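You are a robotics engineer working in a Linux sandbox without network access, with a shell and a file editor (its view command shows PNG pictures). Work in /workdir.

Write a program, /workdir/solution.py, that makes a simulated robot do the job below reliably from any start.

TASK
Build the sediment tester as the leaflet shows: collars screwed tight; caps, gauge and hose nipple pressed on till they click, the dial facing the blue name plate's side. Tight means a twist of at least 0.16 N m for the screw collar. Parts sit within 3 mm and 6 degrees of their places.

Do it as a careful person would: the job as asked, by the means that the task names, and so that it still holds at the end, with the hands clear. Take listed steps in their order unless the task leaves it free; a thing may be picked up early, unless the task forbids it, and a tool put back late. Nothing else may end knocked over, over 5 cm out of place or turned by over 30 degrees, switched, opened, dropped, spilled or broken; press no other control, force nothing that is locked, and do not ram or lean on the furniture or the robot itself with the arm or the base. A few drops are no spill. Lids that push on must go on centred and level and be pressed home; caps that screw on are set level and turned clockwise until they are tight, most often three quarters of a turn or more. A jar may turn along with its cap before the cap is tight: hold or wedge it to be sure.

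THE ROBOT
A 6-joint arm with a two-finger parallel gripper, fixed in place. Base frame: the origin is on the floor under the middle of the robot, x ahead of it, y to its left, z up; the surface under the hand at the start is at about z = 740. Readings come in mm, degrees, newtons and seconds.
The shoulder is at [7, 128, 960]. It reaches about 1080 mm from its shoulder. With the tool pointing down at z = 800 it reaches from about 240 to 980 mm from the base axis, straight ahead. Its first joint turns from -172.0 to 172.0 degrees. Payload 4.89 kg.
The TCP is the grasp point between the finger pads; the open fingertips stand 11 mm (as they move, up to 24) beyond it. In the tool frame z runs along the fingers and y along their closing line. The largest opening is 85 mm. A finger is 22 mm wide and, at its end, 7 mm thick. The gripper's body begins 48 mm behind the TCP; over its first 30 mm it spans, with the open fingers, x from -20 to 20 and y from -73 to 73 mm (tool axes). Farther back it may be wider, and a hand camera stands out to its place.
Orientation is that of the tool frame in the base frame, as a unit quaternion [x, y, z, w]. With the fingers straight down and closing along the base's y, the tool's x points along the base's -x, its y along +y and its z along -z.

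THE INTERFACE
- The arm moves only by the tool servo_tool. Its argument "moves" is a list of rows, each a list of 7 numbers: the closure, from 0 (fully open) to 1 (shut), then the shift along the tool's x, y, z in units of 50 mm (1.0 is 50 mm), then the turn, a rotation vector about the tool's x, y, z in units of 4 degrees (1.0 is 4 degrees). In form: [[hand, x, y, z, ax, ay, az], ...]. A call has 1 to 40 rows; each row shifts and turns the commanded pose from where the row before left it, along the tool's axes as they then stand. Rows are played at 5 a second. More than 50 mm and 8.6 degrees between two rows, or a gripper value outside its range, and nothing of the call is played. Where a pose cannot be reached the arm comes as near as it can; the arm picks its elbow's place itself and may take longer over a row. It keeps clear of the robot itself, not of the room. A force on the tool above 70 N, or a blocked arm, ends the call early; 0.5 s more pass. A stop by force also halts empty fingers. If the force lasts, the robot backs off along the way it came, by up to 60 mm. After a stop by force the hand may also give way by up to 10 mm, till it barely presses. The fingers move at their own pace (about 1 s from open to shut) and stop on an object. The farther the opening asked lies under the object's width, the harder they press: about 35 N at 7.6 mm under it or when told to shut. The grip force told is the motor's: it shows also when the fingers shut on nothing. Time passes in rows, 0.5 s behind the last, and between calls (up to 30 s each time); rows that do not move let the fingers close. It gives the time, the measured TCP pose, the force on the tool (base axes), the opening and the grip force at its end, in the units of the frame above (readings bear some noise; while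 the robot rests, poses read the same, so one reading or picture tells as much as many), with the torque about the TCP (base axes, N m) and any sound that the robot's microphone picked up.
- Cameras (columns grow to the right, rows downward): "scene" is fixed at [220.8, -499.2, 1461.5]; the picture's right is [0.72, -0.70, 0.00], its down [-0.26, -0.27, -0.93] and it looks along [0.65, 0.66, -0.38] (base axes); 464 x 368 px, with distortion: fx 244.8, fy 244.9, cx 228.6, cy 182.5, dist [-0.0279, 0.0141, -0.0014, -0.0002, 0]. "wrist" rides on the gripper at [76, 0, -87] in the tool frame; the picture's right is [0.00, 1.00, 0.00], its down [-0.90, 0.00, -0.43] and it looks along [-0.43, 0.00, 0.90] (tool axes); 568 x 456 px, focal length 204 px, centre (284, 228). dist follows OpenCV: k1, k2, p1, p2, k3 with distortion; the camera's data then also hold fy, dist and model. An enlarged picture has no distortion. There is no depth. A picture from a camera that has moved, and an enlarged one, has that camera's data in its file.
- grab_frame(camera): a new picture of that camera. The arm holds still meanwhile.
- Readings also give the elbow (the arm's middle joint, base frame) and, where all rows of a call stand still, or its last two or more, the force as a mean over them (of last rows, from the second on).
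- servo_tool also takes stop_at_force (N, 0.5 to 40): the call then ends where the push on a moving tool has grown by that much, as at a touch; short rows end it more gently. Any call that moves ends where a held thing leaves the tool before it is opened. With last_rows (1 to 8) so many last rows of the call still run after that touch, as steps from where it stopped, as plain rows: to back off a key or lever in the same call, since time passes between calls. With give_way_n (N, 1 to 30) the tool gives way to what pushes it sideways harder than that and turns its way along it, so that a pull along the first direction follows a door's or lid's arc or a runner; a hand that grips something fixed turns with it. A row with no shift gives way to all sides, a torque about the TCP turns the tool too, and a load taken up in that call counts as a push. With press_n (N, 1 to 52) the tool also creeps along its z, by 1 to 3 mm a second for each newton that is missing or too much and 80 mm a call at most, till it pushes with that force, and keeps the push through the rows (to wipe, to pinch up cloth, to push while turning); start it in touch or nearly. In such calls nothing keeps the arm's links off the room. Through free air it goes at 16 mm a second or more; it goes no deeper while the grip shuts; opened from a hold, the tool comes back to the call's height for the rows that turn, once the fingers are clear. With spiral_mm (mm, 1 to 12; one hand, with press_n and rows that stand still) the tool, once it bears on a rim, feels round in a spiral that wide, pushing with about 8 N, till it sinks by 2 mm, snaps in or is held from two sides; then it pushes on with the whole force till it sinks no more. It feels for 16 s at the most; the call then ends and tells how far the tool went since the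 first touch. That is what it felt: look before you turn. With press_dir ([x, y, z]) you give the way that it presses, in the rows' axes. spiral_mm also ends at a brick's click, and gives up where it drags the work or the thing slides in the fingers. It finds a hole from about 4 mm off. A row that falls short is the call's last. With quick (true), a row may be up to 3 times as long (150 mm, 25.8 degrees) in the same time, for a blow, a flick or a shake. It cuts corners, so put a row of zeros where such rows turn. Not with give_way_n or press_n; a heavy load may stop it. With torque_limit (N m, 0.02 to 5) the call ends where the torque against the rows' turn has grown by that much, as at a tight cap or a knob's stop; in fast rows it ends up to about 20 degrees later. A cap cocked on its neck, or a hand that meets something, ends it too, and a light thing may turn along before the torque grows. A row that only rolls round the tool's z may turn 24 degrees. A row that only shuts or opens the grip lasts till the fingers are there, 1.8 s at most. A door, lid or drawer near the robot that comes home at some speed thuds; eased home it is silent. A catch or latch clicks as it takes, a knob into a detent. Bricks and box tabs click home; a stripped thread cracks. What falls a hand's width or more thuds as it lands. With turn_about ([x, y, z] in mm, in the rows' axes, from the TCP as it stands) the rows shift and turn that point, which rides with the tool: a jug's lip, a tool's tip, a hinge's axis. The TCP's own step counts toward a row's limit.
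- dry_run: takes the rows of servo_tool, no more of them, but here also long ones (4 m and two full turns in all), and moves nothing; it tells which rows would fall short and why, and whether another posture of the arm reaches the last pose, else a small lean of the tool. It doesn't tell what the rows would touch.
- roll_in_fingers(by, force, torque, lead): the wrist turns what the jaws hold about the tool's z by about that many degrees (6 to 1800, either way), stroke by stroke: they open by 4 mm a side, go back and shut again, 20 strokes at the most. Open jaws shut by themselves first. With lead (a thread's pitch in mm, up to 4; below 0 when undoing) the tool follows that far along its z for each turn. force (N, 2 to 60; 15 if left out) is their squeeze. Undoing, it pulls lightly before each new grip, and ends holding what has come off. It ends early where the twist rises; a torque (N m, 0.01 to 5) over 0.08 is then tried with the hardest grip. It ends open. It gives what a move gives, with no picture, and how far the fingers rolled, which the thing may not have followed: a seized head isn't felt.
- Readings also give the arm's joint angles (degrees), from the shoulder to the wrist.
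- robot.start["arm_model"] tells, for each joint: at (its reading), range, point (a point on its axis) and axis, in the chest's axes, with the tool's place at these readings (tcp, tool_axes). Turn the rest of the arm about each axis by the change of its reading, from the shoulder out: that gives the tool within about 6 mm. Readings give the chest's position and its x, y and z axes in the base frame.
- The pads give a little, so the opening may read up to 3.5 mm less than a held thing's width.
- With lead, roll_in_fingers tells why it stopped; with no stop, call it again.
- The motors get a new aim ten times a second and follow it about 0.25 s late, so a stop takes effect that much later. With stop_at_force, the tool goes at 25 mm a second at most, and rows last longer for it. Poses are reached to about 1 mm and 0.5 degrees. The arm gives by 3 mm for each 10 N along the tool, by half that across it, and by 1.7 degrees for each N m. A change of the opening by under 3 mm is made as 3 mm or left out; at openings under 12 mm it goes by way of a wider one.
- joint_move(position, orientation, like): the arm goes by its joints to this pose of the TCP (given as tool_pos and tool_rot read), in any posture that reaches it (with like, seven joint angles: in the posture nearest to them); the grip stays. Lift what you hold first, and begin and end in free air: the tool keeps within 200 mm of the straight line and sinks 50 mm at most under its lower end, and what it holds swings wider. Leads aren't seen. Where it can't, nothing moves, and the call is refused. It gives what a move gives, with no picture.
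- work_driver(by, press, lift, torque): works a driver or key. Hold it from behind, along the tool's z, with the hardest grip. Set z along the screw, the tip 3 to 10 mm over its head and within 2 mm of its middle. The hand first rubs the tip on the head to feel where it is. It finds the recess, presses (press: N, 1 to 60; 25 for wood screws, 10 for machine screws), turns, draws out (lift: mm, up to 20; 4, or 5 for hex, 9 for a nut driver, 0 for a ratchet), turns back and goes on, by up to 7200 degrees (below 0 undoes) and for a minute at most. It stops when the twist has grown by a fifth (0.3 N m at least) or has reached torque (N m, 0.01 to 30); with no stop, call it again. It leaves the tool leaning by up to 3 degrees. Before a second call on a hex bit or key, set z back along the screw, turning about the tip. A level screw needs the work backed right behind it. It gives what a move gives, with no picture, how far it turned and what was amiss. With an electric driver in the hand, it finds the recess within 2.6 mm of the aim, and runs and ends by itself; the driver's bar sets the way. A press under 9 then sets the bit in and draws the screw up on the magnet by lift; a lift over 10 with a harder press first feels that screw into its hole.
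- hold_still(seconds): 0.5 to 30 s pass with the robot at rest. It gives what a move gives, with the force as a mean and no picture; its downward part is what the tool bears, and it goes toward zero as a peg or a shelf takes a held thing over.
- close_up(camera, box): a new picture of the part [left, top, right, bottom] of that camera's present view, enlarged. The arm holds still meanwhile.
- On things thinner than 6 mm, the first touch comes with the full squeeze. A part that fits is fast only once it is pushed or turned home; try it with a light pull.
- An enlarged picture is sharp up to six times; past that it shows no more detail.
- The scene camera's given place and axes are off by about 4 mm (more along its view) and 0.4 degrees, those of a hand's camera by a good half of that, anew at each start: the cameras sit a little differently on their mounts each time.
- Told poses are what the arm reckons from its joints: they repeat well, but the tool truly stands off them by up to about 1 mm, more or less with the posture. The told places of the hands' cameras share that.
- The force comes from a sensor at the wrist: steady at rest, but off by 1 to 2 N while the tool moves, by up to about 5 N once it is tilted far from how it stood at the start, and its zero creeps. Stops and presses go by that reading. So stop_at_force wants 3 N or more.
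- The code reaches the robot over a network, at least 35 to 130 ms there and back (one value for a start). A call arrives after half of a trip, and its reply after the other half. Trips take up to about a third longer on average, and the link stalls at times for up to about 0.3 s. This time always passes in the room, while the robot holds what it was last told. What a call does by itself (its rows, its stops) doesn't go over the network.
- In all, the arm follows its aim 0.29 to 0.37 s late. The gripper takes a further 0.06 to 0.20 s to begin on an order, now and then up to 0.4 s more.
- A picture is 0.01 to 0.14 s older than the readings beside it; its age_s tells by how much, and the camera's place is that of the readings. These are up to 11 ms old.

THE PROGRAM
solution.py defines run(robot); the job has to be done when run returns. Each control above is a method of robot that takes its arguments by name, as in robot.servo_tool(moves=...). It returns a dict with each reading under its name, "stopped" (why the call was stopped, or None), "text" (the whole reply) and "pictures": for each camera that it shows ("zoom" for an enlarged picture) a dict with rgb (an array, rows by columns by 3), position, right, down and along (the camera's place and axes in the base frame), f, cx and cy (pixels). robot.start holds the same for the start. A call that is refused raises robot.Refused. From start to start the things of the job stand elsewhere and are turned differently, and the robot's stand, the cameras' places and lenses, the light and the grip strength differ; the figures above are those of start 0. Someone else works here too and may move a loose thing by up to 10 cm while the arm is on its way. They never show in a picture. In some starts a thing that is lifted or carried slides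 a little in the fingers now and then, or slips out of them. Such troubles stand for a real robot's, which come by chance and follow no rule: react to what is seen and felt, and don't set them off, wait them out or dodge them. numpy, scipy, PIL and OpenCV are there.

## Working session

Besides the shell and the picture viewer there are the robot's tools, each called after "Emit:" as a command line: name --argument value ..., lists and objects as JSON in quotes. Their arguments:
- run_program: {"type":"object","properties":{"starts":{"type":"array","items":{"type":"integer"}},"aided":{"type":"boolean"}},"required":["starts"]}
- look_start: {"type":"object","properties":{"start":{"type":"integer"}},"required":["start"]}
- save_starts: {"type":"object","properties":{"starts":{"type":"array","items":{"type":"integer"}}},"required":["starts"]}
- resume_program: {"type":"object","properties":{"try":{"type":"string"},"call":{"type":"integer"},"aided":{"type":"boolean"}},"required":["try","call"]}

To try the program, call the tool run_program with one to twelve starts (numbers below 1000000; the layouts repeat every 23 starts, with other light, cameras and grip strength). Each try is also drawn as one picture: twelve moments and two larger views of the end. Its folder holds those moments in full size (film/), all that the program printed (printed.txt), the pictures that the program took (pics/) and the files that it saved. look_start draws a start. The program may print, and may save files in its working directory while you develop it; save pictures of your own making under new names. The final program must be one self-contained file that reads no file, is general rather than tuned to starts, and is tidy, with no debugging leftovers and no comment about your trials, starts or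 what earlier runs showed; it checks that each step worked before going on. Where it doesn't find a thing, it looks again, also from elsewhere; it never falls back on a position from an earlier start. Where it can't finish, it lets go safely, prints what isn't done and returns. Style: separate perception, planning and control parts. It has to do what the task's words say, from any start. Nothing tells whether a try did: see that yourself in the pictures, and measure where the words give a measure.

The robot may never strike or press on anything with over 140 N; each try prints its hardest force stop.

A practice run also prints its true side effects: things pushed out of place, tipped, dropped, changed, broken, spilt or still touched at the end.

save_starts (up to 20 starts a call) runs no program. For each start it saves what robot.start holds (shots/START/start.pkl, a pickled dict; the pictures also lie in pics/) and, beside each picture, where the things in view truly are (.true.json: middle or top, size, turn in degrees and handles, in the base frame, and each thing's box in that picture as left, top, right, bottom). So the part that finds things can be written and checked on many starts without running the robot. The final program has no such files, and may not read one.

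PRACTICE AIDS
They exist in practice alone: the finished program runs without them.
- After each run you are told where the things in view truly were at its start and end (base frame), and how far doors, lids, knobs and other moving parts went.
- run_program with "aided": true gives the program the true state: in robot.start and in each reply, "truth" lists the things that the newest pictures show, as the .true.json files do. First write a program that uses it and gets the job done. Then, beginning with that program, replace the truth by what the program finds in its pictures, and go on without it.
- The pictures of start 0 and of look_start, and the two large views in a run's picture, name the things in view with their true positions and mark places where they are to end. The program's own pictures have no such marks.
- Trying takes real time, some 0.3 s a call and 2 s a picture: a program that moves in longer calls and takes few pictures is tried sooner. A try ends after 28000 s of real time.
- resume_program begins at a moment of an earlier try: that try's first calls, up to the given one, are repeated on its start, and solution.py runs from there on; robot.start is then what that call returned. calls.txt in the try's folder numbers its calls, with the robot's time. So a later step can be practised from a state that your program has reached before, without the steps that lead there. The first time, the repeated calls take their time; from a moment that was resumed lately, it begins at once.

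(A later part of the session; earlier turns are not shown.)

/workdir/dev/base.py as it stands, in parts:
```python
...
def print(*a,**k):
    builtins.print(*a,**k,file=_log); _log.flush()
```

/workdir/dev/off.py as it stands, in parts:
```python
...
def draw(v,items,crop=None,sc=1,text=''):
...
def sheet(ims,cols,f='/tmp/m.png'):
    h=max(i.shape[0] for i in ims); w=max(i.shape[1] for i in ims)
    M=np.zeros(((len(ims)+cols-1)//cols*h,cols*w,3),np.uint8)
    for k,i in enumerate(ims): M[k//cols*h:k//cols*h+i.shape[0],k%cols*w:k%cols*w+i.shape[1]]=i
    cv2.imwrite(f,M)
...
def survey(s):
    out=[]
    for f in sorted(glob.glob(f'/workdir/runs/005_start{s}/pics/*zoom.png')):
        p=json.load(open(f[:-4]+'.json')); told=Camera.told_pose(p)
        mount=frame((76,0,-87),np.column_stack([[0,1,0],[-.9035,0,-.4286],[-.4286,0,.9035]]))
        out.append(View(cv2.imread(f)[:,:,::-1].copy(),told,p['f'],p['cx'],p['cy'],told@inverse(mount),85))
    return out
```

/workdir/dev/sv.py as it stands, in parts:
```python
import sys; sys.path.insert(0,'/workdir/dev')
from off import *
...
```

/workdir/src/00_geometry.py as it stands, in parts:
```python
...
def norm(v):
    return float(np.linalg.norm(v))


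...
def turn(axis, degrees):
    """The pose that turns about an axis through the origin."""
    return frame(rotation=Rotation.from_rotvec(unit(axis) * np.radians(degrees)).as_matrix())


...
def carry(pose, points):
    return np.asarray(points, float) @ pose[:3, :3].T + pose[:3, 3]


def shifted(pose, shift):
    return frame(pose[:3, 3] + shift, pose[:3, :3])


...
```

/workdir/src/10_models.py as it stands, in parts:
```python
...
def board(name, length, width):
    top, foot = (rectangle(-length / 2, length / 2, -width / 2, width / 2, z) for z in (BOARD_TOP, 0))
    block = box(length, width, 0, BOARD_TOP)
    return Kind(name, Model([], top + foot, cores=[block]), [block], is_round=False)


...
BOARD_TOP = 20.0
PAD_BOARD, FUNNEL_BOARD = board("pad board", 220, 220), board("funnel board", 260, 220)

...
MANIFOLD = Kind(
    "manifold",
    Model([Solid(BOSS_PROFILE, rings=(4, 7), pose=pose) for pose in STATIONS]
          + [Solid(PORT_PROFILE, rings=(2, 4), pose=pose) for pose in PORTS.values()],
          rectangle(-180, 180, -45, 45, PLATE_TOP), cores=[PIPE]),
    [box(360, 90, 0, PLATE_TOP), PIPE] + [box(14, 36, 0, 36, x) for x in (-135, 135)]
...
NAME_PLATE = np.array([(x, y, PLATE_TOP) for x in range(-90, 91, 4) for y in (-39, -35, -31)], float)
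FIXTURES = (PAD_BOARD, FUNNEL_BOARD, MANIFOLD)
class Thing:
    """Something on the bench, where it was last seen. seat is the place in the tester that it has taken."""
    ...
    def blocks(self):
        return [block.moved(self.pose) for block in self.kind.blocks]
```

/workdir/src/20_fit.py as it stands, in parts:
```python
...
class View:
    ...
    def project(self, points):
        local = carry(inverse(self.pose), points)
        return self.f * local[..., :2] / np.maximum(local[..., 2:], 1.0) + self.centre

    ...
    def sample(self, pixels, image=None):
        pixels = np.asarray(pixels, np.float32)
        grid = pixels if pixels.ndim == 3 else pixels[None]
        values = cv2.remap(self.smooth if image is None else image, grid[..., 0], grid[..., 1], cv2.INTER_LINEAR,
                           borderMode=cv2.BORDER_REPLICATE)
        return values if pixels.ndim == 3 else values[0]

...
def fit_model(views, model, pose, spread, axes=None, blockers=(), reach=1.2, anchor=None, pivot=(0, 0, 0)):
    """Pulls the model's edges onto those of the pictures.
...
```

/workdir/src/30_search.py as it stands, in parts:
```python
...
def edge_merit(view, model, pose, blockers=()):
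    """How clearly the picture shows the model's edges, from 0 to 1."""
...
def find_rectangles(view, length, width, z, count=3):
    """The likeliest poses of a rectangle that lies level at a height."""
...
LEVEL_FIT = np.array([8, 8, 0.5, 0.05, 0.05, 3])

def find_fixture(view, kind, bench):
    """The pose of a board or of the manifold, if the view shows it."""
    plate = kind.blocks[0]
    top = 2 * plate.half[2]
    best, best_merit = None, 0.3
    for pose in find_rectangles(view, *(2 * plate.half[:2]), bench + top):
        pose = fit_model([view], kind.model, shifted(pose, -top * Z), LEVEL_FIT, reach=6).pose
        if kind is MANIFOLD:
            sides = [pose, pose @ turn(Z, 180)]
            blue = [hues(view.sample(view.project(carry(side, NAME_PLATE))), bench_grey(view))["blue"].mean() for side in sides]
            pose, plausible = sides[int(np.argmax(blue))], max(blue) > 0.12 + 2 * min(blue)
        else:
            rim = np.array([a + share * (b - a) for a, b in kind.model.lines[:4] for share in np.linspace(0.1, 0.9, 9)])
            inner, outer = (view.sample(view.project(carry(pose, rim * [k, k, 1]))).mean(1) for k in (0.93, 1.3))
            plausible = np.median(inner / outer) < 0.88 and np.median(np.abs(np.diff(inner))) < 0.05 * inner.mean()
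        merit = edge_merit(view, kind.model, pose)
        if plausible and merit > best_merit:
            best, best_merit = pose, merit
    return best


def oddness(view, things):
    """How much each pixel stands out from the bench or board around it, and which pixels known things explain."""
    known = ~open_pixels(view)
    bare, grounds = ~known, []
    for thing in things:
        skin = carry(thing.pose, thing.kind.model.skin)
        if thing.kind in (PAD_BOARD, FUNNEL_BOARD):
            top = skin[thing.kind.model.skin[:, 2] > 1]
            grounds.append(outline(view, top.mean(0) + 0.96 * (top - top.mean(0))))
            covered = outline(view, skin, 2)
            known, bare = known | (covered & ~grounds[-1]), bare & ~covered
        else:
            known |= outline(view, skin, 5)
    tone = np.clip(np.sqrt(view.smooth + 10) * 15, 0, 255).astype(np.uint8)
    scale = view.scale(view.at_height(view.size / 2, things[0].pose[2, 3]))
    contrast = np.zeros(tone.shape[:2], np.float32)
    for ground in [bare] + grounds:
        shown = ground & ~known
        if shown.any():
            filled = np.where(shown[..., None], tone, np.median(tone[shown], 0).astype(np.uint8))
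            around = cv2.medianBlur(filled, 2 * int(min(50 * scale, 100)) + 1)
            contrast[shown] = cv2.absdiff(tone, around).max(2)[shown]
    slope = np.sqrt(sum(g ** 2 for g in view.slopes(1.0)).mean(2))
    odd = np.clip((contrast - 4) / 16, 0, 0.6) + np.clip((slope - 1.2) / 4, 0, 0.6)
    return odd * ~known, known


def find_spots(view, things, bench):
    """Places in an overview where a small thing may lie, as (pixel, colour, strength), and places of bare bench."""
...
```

```bash
cd /workdir && python3 - <<'EOF'
s=open('src/10_models.py').read()
s=s.replace('board("pad board", 220, 220), board("funnel board", 260, 220)','board("pad board", 218, 210), board("funnel board", 250, 210)')
open('src/10_models.py','w').write(s)
s=open('src/30_search.py').read()
i,j=s.index('def find_fixture('),s.index('def oddness(')
s=s[:i]+'''def find_fixture(view, kind, bench):
    """A board or the manifold where the view shows it best, with the merit of the match."""
    plate = kind.blocks[0]
    top = 2 * plate.half[2]
    best, best_merit = None, 0.0
    for pose in find_rectangles(view, *(2 * plate.half[:2]), bench + top):
        pose = fit_model([view], kind.model, shifted(pose, -top * Z), LEVEL_FIT, reach=6).pose
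        if kind is MANIFOLD:
            sides = [pose, pose @ turn(Z, 180)]
            colours = [view.sample(view.project(carry(side, NAME_PLATE))) + 6 for side in sides]
            blue = [np.percentile(c[:, 2] / c[:, 0], 70) for c in colours]
            pose, plausible = sides[int(np.argmax(blue))], max(blue) > 1.12 * min(blue)
        else:
            rim = np.array([a + share * (b - a) for a, b in kind.model.lines[:4] for share in np.linspace(0.1, 0.9, 9)])
            inner, outer = (view.sample(view.project(carry(pose, rim * [k, k, 1]))).mean(1) for k in (0.95, 1.35))
            plausible = np.median(inner / outer) < 0.92
        merit = edge_merit(view, kind.model, pose)
        if plausible and merit > best_merit:
            best, best_merit = Thing(kind, pose), merit
    return best, best_merit


def find_fixtures(view, bench):
    """The boards and the manifold, as far as the view shows them clearly."""
    found = []
    for thing, merit in sorted((find_fixture(view, kind, bench) for kind in FIXTURES), key=lambda f: -f[1]):
        if merit > 0.48 and all(norm(thing.pose[:2, 3] - other.pose[:2, 3]) > 120 for other in found):
            found.append(thing)
    return found


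'''+s[j:]
open('src/30_search.py','w').write(s)
EOF
cat > /tmp/v.py <<'EOF'
import sys,time; sys.path.insert(0,'/workdir/dev')
from off import *
ims=[]
for s in range(12):
    o=[]
    for k,v in enumerate(survey(s)):
        things=find_fixtures(v,740)
        o.append([(t.kind.name[:3],round(edge_merit(v,t.kind.model,t.pose),2)) for t in things])
        if things and k!=1 and s in (0,3,6,9,8,10):
            spots,free=find_spots(v,things,740); im=draw(v,[],sc=.75)[:310]
            for p in v.project(free): cv2.circle(im,tuple((p*.75).astype(int)),1,(0,255,0),-1)
            for p,c,h in spots:
                q=tuple((p*.75).astype(int)); cv2.circle(im,q,3,(0,0,255),-1); cv2.putText(im,(c or '')[:1]+'%d'%(h*100),q,0,.4,(0,255,255))
            ims.append(im)
    print(s,o)
sheet(ims,4)
EOF
python3 /tmp/v.py
```

```text
0 [[('man', 0.62), ('pad', 0.54)], [('pad', 0.68), ('man', 0.63)], [('fun', 0.62)]]
1 [[('pad', 0.61)], [('man', 0.73)], [('fun', 0.67), ('man', 0.62)]]
2 [[('man', 0.65), ('pad', 0.48)], [('pad', 0.69), ('man', 0.68)], [('fun', 0.67)]]
3 [[('pad', 0.63)], [('man', 0.61), ('pad', 0.56)], [('man', 0.58)]]
4 [[('man', 0.66), ('pad', 0.59)], [('man', 0.69)], [('fun', 0.64)]]
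5 [[('pad', 0.59)], [('man', 0.66), ('pad', 0.54)], [('fun', 0.67)]]
6 [[('man', 0.69), ('pad', 0.56)], [('man', 0.75), ('pad', 0.71)], [('fun', 0.67)]]
7 [[('pad', 0.61)], [('man', 0.73)], [('fun', 0.63)]]
8 [[('pad', 0.65)], [('man', 0.66)], [('fun', 0.64)]]
9 [[('man', 0.64), ('pad', 0.53)], [('man', 0.69), ('pad', 0.64)], [('fun', 0.54)]]
10 [[('pad', 0.54)], [('man', 0.69)], [('fun', 0.7)]]
11 [[('pad', 0.58)], [('man', 0.71)], [('fun', 0.73)]]
```

View /tmp/m.png

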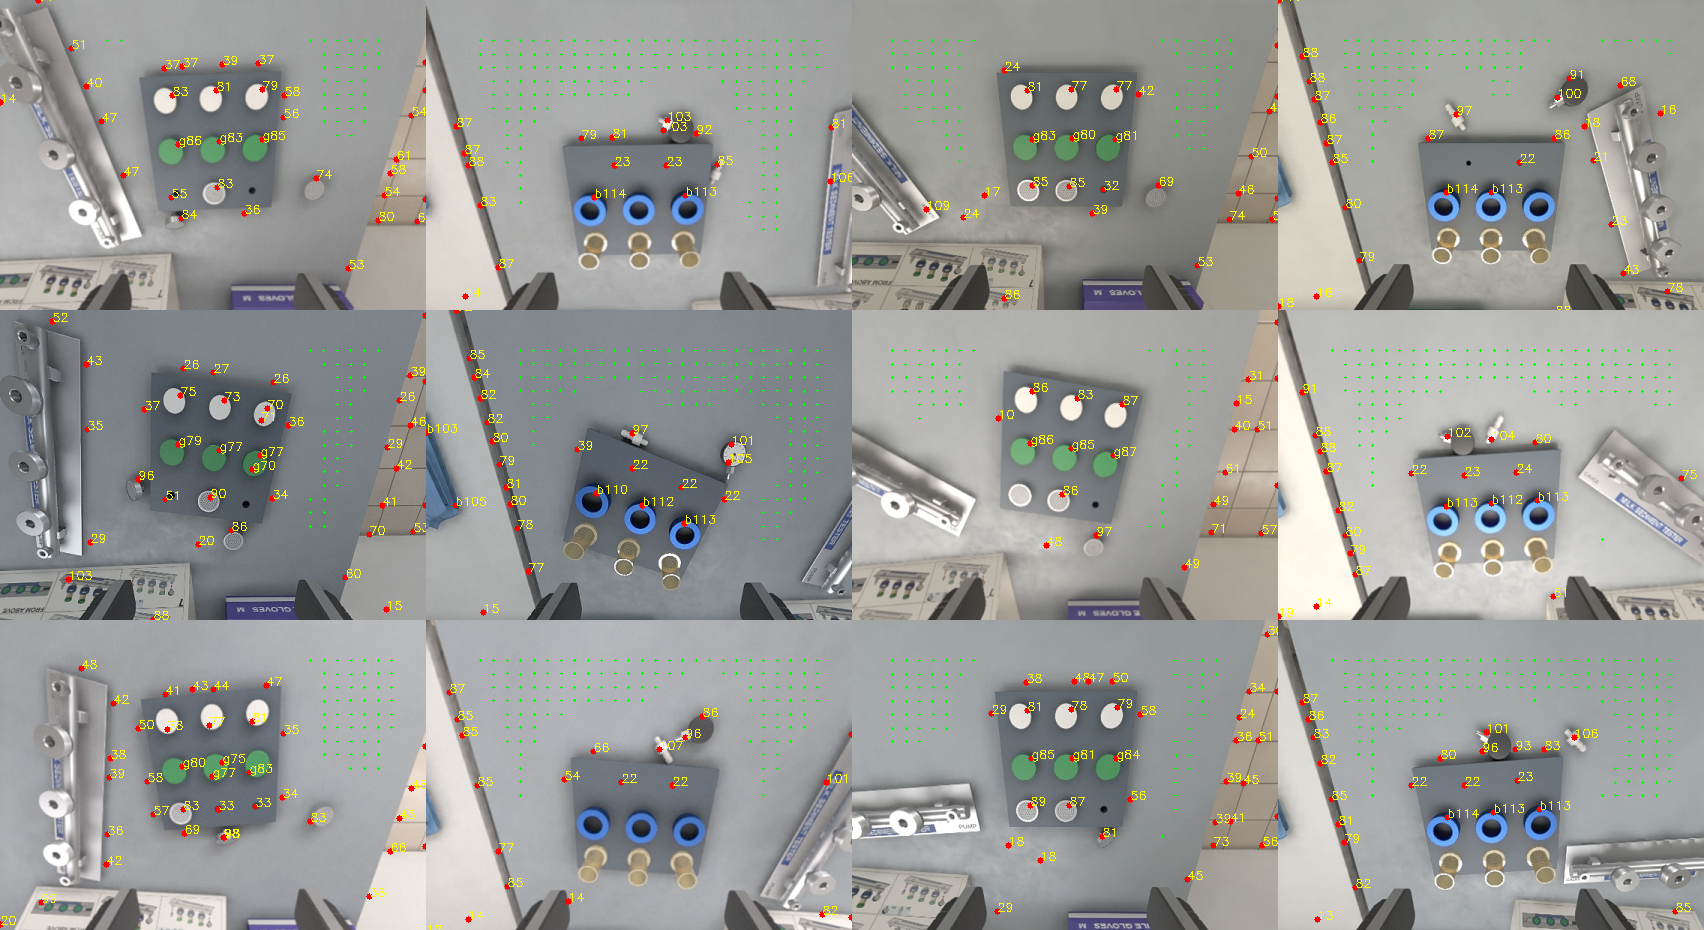

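```bash
cd /workdir && cat build.sh && ls -la src dev && wc -l src/* dev/*
```

```text
#!/bin/bash
cd /workdir; cat src/*.py "$@" > solution.py; python3 -m py_compile solution.py
dev:
total 36
drwxr-xr-x 2 agent agent 4096 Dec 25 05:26 .
drwxr-xr-x 9 agent agent 4096 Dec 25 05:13 ..
-rw-r--r-- 1 agent agent 2917 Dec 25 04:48 base.py
-rw-r--r-- 1 agent agent 1595 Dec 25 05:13 debug.py
-rw-r--r-- 1 agent agent 2436 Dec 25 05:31 exp.py
-rw-r--r-- 1 agent agent 3157 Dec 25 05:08 meas.py
-rw-r--r-- 1 agent agent  471 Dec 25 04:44 mont.py
-rw-r--r-- 1 agent agent 1950 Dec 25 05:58 off.py
-rw-r--r-- 1 agent agent  313 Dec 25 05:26 sv.py

src:
total 60
drwxr-xr-x 2 agent agent  4096 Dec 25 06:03 .
drwxr-xr-x 9 agent agent  4096 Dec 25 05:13 ..
-rw-r--r-- 1 agent agent  2733 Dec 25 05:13 00_geometry.py
-rw-r--r-- 1 agent agent 12101 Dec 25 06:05 10_models.py
-rw-r--r-- 1 agent agent   949 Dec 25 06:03 15_hand.py
-rw-r--r-- 1 agent agent 11095 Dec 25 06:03 20_fit.py
-rw-r--r-- 1 agent agent 10738 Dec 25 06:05 30_search.py
-rw-r--r-- 1 agent agent  6302 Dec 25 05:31 50_arm.py
   99 src/00_geometry.py
  240 src/10_models.py
   19 src/15_hand.py
  208 src/20_fit.py
  207 src/30_search.py
  132 src/50_arm.py
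   60 dev/base.py
   38 dev/debug.py
   45 dev/exp.py
   58 dev/meas.py
    9 dev/mont.py
   33 dev/off.py
    7 dev/sv.py
 1155 total
```

```bash
cd /workdir && cat src/00_geometry.py src/10_models.py src/15_hand.py
```

```text
"""Assembles the milk sediment tester as its leaflet shows.

Sections: geometry, part models, perception, planning, control, the job.
Lengths are in mm, angles in degrees, poses are 4 x 4 matrices in the base frame.
"""
import itertools

import cv2
import numpy as np
from scipy.optimize import least_squares
from scipy.spatial.transform import Rotation

# =============================================================================
# Geometry
# =============================================================================

X, Y, Z = np.eye(3)


def unit(v):
    v = np.asarray(v, float)
    return v / np.maximum(np.linalg.norm(v, axis=-1, keepdims=True), 1e-12)


def norm(v):
    return float(np.linalg.norm(v))


def frame(position=(0, 0, 0), rotation=None):
    pose = np.eye(4)
    pose[:3, 3] = position
    if rotation is not None:
        pose[:3, :3] = rotation
    return pose


def turn(axis, degrees):
    """The pose that turns about an axis through the origin."""
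    return frame(rotation=Rotation.from_rotvec(unit(axis) * np.radians(degrees)).as_matrix())


def inverse(pose):
    return frame(-pose[:3, :3].T @ pose[:3, 3], pose[:3, :3].T)


def carry(pose, points):
    return np.asarray(points, float) @ pose[:3, :3].T + pose[:3, 3]


def shifted(pose, shift):
    return frame(pose[:3, 3] + shift, pose[:3, :3])


def placed(pose, position):
    return frame(position, pose[:3, :3])


def heading(degrees):
    return np.array([np.cos(np.radians(degrees)), np.sin(np.radians(degrees)), 0.0])


def bearing(v):
    return float(np.degrees(np.arctan2(v[1], v[0])))


def wrap(degrees):
    return (degrees + 180.0) % 360.0 - 180.0


def angle_between(a, b):
    return float(np.degrees(np.arccos(np.clip(unit(a) @ unit(b), -1, 1))))


def flat(v):
    return np.array([v[0], v[1], 0.0])


def rotation_between(a, b):
    """Rotation vector (degrees, in a's axes) that takes pose a's axes to pose b's."""
    return Rotation.from_matrix(a[:3, :3].T @ b[:3, :3]).as_rotvec(degrees=True)


def blend(a, b, share):
    step = Rotation.from_rotvec(rotation_between(a, b) * share, degrees=True).as_matrix()
    return frame(a[:3, 3] + share * (b[:3, 3] - a[:3, 3]), a[:3, :3] @ step)


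def with_axis(position, z_axis, x_hint=X):
    """The pose with the given z axis whose x axis lies nearest to the hint."""
    z = unit(z_axis)
    if norm(np.cross(z, x_hint)) < 1e-3:
        x_hint = Y if abs(z[1]) < 0.9 else Z
    y = unit(np.cross(z, x_hint))
    return frame(position, np.column_stack([np.cross(y, z), y, z]))


def tool_down(position, yaw, lean=0.0):
    """Fingers down and the camera facing along yaw; lean swings the fingertips that way."""
    return frame(position) @ turn(Z, yaw) @ turn(Y, 180 - lean)


# =============================================================================
# Part models
# =============================================================================

class Solid:
    """A body of revolution about z, given by its closed (radius, height) profile.

    rings are the profile corners that show as edges, walls the profile sides that show as outlines.
    """

    def __init__(self, profile, rings=(), walls=(), pose=None):
        self.profile = np.array(profile, float)
        self.rings, self.walls = rings, walls
        self.pose = np.eye(4) if pose is None else pose
        self.low = self.profile[:, 1].min()
        grid = np.round((self.profile - [0, self.low]) * 10).astype(np.int32) + [5, 5]
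        section = np.zeros((grid[:, 1].max() + 6, grid[:, 0].max() + 6), np.uint8)
        cv2.fillPoly(section, [grid], 1)
        section[:, :6] = section[:, 6:7]
        self.section = cv2.erode(section, np.ones((5, 5), np.uint8), borderType=cv2.BORDER_REPLICATE) > 0

    def contains(self, points):
        local = carry(inverse(self.pose), points)
        col = (np.hypot(local[..., 0], local[..., 1]) * 10 + 5.5).astype(int)
        row = np.floor((local[..., 2] - self.low) * 10 + 5.5).astype(int)
        rows, cols = self.section.shape
        return self.section[np.clip(row, 0, rows - 1), np.minimum(col, cols - 1)]

    def edges(self, eye, spacing):
        """Points and tangents of the edges that may show from the eye."""
        eye = carry(inverse(self.pose), eye)
        points, tangents = [np.zeros((0, 3))], [np.zeros((0, 3))]
        for r, z in self.profile[list(self.rings)]:
            a = np.linspace(0, 2 * np.pi, max(12, int(2 * np.pi * r / spacing)), endpoint=False)
            points.append(np.column_stack([r * np.cos(a), r * np.sin(a), np.full_like(a, z)]))
            tangents.append(np.column_stack([-np.sin(a), np.cos(a), 0 * a]))
        for i in self.walls:
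            (r0, z0), (r1, z1) = self.profile[i], self.profile[i + 1]
            cosine = (r0 + (eye[2] - z0) * (r1 - r0) / (z1 - z0)) / max(np.hypot(*eye[:2]), 1e-6)
            if abs(cosine) >= 1:
                continue
            count = max(2, int(abs(z1 - z0) / spacing))
            share = ((np.arange(count) + 0.5) / count)[:, None]
            for sign in (-1, 1):
                out = heading(bearing(eye) + sign * np.degrees(np.arccos(cosine)))
                a, b = r0 * out + z0 * Z, r1 * out + z1 * Z
                points.append(a + share * (b - a))
                tangents.append(np.tile(unit(b - a), (count, 1)))
        return carry(self.pose, np.vstack(points)), np.vstack(tangents) @ self.pose[:3, :3].T

    def surface(self, spacing):
        """Points spread over the body's skin."""
        points = []
        for a, b in zip(self.profile[:-1], self.profile[1:]):
            for r, z in np.linspace(a, b, int(norm(b - a) / spacing) + 2)[:-1]:
                t = np.linspace(0, 2 * np.pi, 4 * int(np.pi * r / spacing / 2) + 4, endpoint=False)
                points.append(np.column_stack([r * np.cos(t), r * np.sin(t), np.full_like(t, z)]))
        return carry(self.pose, np.vstack(points))


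class Model:
    """A rigid thing's looks: solids, straight edges, rings of dark dots as (radius, height), cores that only hide."""

    def __init__(self, solids, lines=(), dots=(), cores=()):
        self.solids, self.cores, self.dots = list(solids), list(cores), np.array(dots, float).reshape(-1, 2)
        self.lines = [np.array(line, float) for line in lines]
        self.skin = np.vstack([s.surface(3.0) for s in self.solids] + self.lines)
        self.middle = (self.skin.min(0) + self.skin.max(0)) / 2
        self.span = 2 * float(np.linalg.norm(self.skin - self.middle, axis=1).max())

    def contains(self, points):
        inside = np.zeros(points.shape[:-1], bool)
        for solid in self.solids + self.cores:
            inside |= solid.contains(points)
        return inside

    def edges(self, eye, spacing):
        found = [s.edges(eye, spacing) for s in self.solids]
        for a, b in self.lines:
            count = max(2, int(norm(b - a) / spacing / 1.5))
            share = ((np.arange(count) + 0.5) / count)[:, None]
            found.append((a + share * (b - a), np.tile(unit(b - a), (count, 1))))
        return np.vstack([f[0] for f in found]), np.vstack([f[1] for f in found])


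def rectangle(x0, x1, y0, y1, z):
    corners = [(x0, y0, z), (x1, y0, z), (x1, y1, z), (x0, y1, z)]
    return [(corners[i], corners[(i + 1) % 4]) for i in range(4)]


class Block:
    """The room that something takes up: a box, or a cylinder about z, given by its half sizes."""

    def __init__(self, pose, half, is_round=False):
        self.pose, self.half, self.is_round = pose, np.array(half, float), is_round
        self.to_local, self.radius = inverse(pose), norm(half)

    def moved(self, pose):
        return Block(pose @ self.pose, self.half, self.is_round)

    def distance(self, points):
        local = np.abs(carry(self.to_local, points))
        if self.is_round:
            local = np.stack([np.hypot(local[..., 0], local[..., 1]), local[..., 2]], -1)
        over = local - self.half
        return np.linalg.norm(np.maximum(over, 0), axis=-1) + np.minimum(over.max(-1), 0)

    def contains(self, points):
        return self.distance(points) < -0.4


def cylinder(radius, z0, z1, pose=np.eye(4)):
    return Block(pose @ frame((0, 0, (z0 + z1) / 2)), (radius, (z1 - z0) / 2), True)


def box(length, width, z0, z1, x=0.0):
    return Block(frame((x, 0, (z0 + z1) / 2)), (length / 2, width / 2, (z1 - z0) / 2))


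class Grip:
    """Where the jaws can close on a part: across a centre, on two lines of contact of some half length.

    bites tell how far the fingertips may go beyond the centre; cost ranks the grips of one part.
    """

    def __init__(self, centre, closing, width, line, half, bites, cost=0.0):
        self.centre, self.closing, self.width = np.array(centre, float), closing, width
        self.line, self.half, self.bites, self.cost = line, half, bites, cost


class Kind:
    """A kind of thing: its looks, the room it takes, its grips and the ways it comes to rest.

    tilts are the angles (about its x) at which it lies on a flat top, perch is its height in its place on a board.
    """

    def __init__(self, name, model, blocks, colour=None, count=1, grips=(), tilts=(), perch=None, is_round=True):
        self.name, self.model, self.blocks, self.colour, self.count = name, model, blocks, colour, count
        self.grips, self.perch, self.is_round = grips, perch, is_round
        self.rests = [frame(-carry(turn(X, tilt), model.skin)[:, 2].min() * Z) @ turn(X, tilt) for tilt in tilts]
        self.spins = np.array([turn(Z, a) for a in range(0, 360, 15 if is_round else 360)])


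def board(name, length, width):
    top, foot = (rectangle(-length / 2, length / 2, -width / 2, width / 2, z) for z in (BOARD_TOP, 0))
    block = box(length, width, 0, BOARD_TOP)
    return Kind(name, Model([], top + foot, cores=[block]), [block], is_round=False)


# Each part has z along its axis, pointing up once it is fitted. Its origin is the middle
# of the face that it is fitted by, or of the shoulder above its stem.
SUPPORT = Kind(
    "pad support",
    Model([Solid([(0, -14), (4.5, -14), (6, -12.5), (6, 0), (19, 0), (19, 10.4), (17.1, 10.4), (16.3, 9.2), (16.3, 8.9),
                  (0, 8.9)], rings=(1, 4, 5, 6), walls=(2, 4))], dots=[(3.4 * ring, 8.9) for ring in range(5)]),
    [cylinder(19, 0, 10.4), cylinder(6, -14, 0)], count=3, tilts=(0, 44, 90, 180), perch=0,
    grips=[Grip((0, 0, 5.2), Y, 38, Z, 5.2, (6, 3, 1))])
PAD = Kind(
    "cotton pad", Model([Solid([(0, 0), (15.95, 0), (15.95, 2), (0, 2)], rings=(1, 2))]),
    [cylinder(16, 0, 2)], count=3, tilts=(0,), perch=10,
    grips=[Grip((0, 0, 1), Y, 32, Z, 1, (3.5,))])
FUNNEL = Kind(
    "filter funnel",
    Model([Solid([(19.6, 0), (22, 0), (22, 9), (16.5, 9), (16.5, 75), (14.4, 75), (14.4, 5), (19.6, 5)],
                 rings=(1, 2, 4, 5), walls=(1, 3))]),
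    [cylinder(22, 0, 9), cylinder(16.5, 9, 75)], "amber", 3, tilts=(0, 94.8, 180),
    grips=[Grip((0, 0, 54), Y, 33, Z, 20, (12, 7)), Grip((0, 0, 38), Y, 33, Z, 20, (9, 4), 0.5)])
COLLAR = Kind(
    "screw collar",
    Model([Solid([(22.6, 0), (27.8, 0), (27.8, 26.5), (27, 27.5), (17.25, 27.5), (17.25, 24.5), (22.6, 24.5)],
                 rings=(0, 1, 3, 4), walls=(1,))]),
    [cylinder(27.8, 0, 27.5)], "blue", 3, tilts=(0, 90, 180),
    grips=[Grip((0, 0, 17), Y, 55.5, Z, 10, (7, 3, -1, -3))])
CAP = Kind(
    "dust cap",
    Model([Solid([(17, 0), (20, 0), (20, 11), (19, 12), (0, 12), (0, 8), (17, 8)], rings=(0, 1, 2, 3), walls=(1,))]),
    [cylinder(20, 0, 12)], "green", 3, tilts=(0, 90, 180),
    grips=[Grip((0, 0, 6), Y, 40, Z, 5, (6, 3, 0))])
NIPPLE = Kind(
    "hose nipple",
    Model([Solid([(0, -11), (2.8, -11), (4, -9), (4, 0), (9, 0), (9, 14), (6, 14), (4.2, 21), (5.8, 21), (4.2, 28),
                  (5.8, 28), (4.2, 35), (0, 35)], rings=(1, 4, 5, 8, 10, 11), walls=(2, 4, 6, 8, 10))]),
    [cylinder(9, 0, 14), cylinder(4, -11, 0), cylinder(5.8, 14, 35)], tilts=(90,), perch=0,
    grips=[Grip((0, 0, 7), Y, 18, Z, 7, (6, 4, 2)), Grip((0, 0, 29), Y, 11.6, Z, 4, (5,), 4)]
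    + [Grip((0, 0, 12), carry(turn(Y, skew), Z), 46.5, Y, 3, (6,), 4 + abs(skew) / 5) for skew in (0, -12, 12, -24, 24)])
# The gauge's dial looks along its -y.
DIAL = frame((0, 0, 32)) @ turn(X, 90)
NUT = [8.08 * heading(30 + 60 * i) for i in range(6)]
GAUGE = Kind(
    "vacuum gauge",
    Model([Solid([(0, -9), (18.5, -9), (20, -7.5), (20, 7.5), (18.5, 9), (0, 9)], rings=(2, 3), walls=(2,), pose=DIAL),
           Solid([(0, -11), (2.8, -11), (4, -9), (4, 0), (7, 0), (7, 13), (0, 13)], rings=(1,), walls=(2,))],
          lines=[(c, c + 12 * Z) for c in NUT] + [(NUT[i - 1], NUT[i]) for i in range(6)]),
    [cylinder(20, -9, 9, DIAL), cylinder(8, 0, 12), cylinder(4, -11, 0)], tilts=(90, -90), perch=0, is_round=False,
    grips=[Grip((0, 0, 32), carry(turn(Y, a), X), 40, Y, 7.5, (6, 4, 2)) for a in range(0, 360, 15)]
    + [Grip((0, 0, 32), side * Y, 18, Z, 15, (8,)) for side in (-1, 1)])
PARTS = (SUPPORT, PAD, FUNNEL, COLLAR, CAP, GAUGE, NIPPLE)

BOARD_TOP = 20.0
PAD_BOARD, FUNNEL_BOARD = board("pad board", 218, 210), board("funnel board", 250, 210)

# The manifold has its origin on the bench, x toward the pump port and the name plate on the -y side.
STATIONS = [frame((x, 0, 80)) for x in (0, -90, 90)]
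PORTS = {GAUGE: frame((-158, 0, 58)), NIPPLE: frame((158, 0, 58))}
PLATE_TOP = 8.0
BOSS_PROFILE = [(0, -30), (9, -30), (9, -22), (22, -18), (22, -2), (20.5, 0), (7.8, 0), (6.7, -1.05), (6.7, -15), (0, -15)]
PORT_PROFILE = [(0, -15), (9.5, -15), (9.5, 0), (5.5, 0), (4.5, -1.1), (4.5, -12), (0, -12)]
BOSS, PORT = Model([Solid(BOSS_PROFILE, rings=(4, 5, 6, 7))]), Model([Solid(PORT_PROFILE, rings=(2, 3, 4))])
PIPE = cylinder(14, -178, 178, frame((0, 0, 34)) @ turn(Y, 90))
MANIFOLD = Kind(
    "manifold",
    Model([Solid(BOSS_PROFILE, rings=(4, 7), pose=pose) for pose in STATIONS]
          + [Solid(PORT_PROFILE, rings=(2, 4), pose=pose) for pose in PORTS.values()],
          rectangle(-180, 180, -45, 45, PLATE_TOP), cores=[PIPE]),
    [box(360, 90, 0, PLATE_TOP), PIPE] + [box(14, 36, 0, 36, x) for x in (-135, 135)]
    + [cylinder(22, -40, 0, pose) for pose in STATIONS] + [cylinder(9.5, -20, 0, pose) for pose in PORTS.values()],
    is_round=False)
NAME_PLATE = np.array([(x, y, PLATE_TOP) for x in range(-90, 91, 4) for y in (-39, -35, -31)], float)
FIXTURES = (PAD_BOARD, FUNNEL_BOARD, MANIFOLD)


class Thing:
    """Something on the bench, where it was last seen. seat is the place in the tester that it has taken."""

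    def __init__(self, kind, pose):
        self.kind, self.pose, self.seat = kind, pose, None

    @property
    def middle(self):
        return carry(self.pose, self.kind.model.middle)

    @property
    def tilt(self):
        return angle_between(self.pose[:3, 2], Z)

    @property
    def blocks(self):
        return [block.moved(self.pose) for block in self.kind.blocks]


def fingertip(opening):
    """How far the fingertips stand beyond the TCP."""
    return float(np.interp(opening, (0, 18.3, 32.4, 42.3, 56.4, 64.5, 85.2), (23.8, 23.9, 23.0, 21.8, 19.4, 17.5, 10.5)))


def hand_boxes(opening):
    """The gripper as boxes (low corner, high corner) in the tool frame."""
    tip, half = fingertip(opening), opening / 2
    finger = [((-11, half, tip - 38), (11, half + 7.5, tip)),
              ((-12, half + 6, tip - 22), (12, half + 12, tip - 9)),
              ((-14, half + 6, tip - 50), (14, half + 19, tip - 22)),
              ((-20, half + 2, tip - 58), (20, half + 22, tip - 39)),
              ((-20, min(half, 0.5 * half + 6), -55), (20, 0.45 * half + 54, tip - 54))]
    boxes = [((-20, -0.3 * half - 60, -85), (20, 0.3 * half + 60, -47.6))]
    for (x0, y0, z0), (x1, y1, z1) in finger:
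        boxes += [((x0, y0, z0), (x1, y1, z1)), ((x0, -y1, z0), (x1, -y0, z1))]
    return np.array(boxes, float)
```

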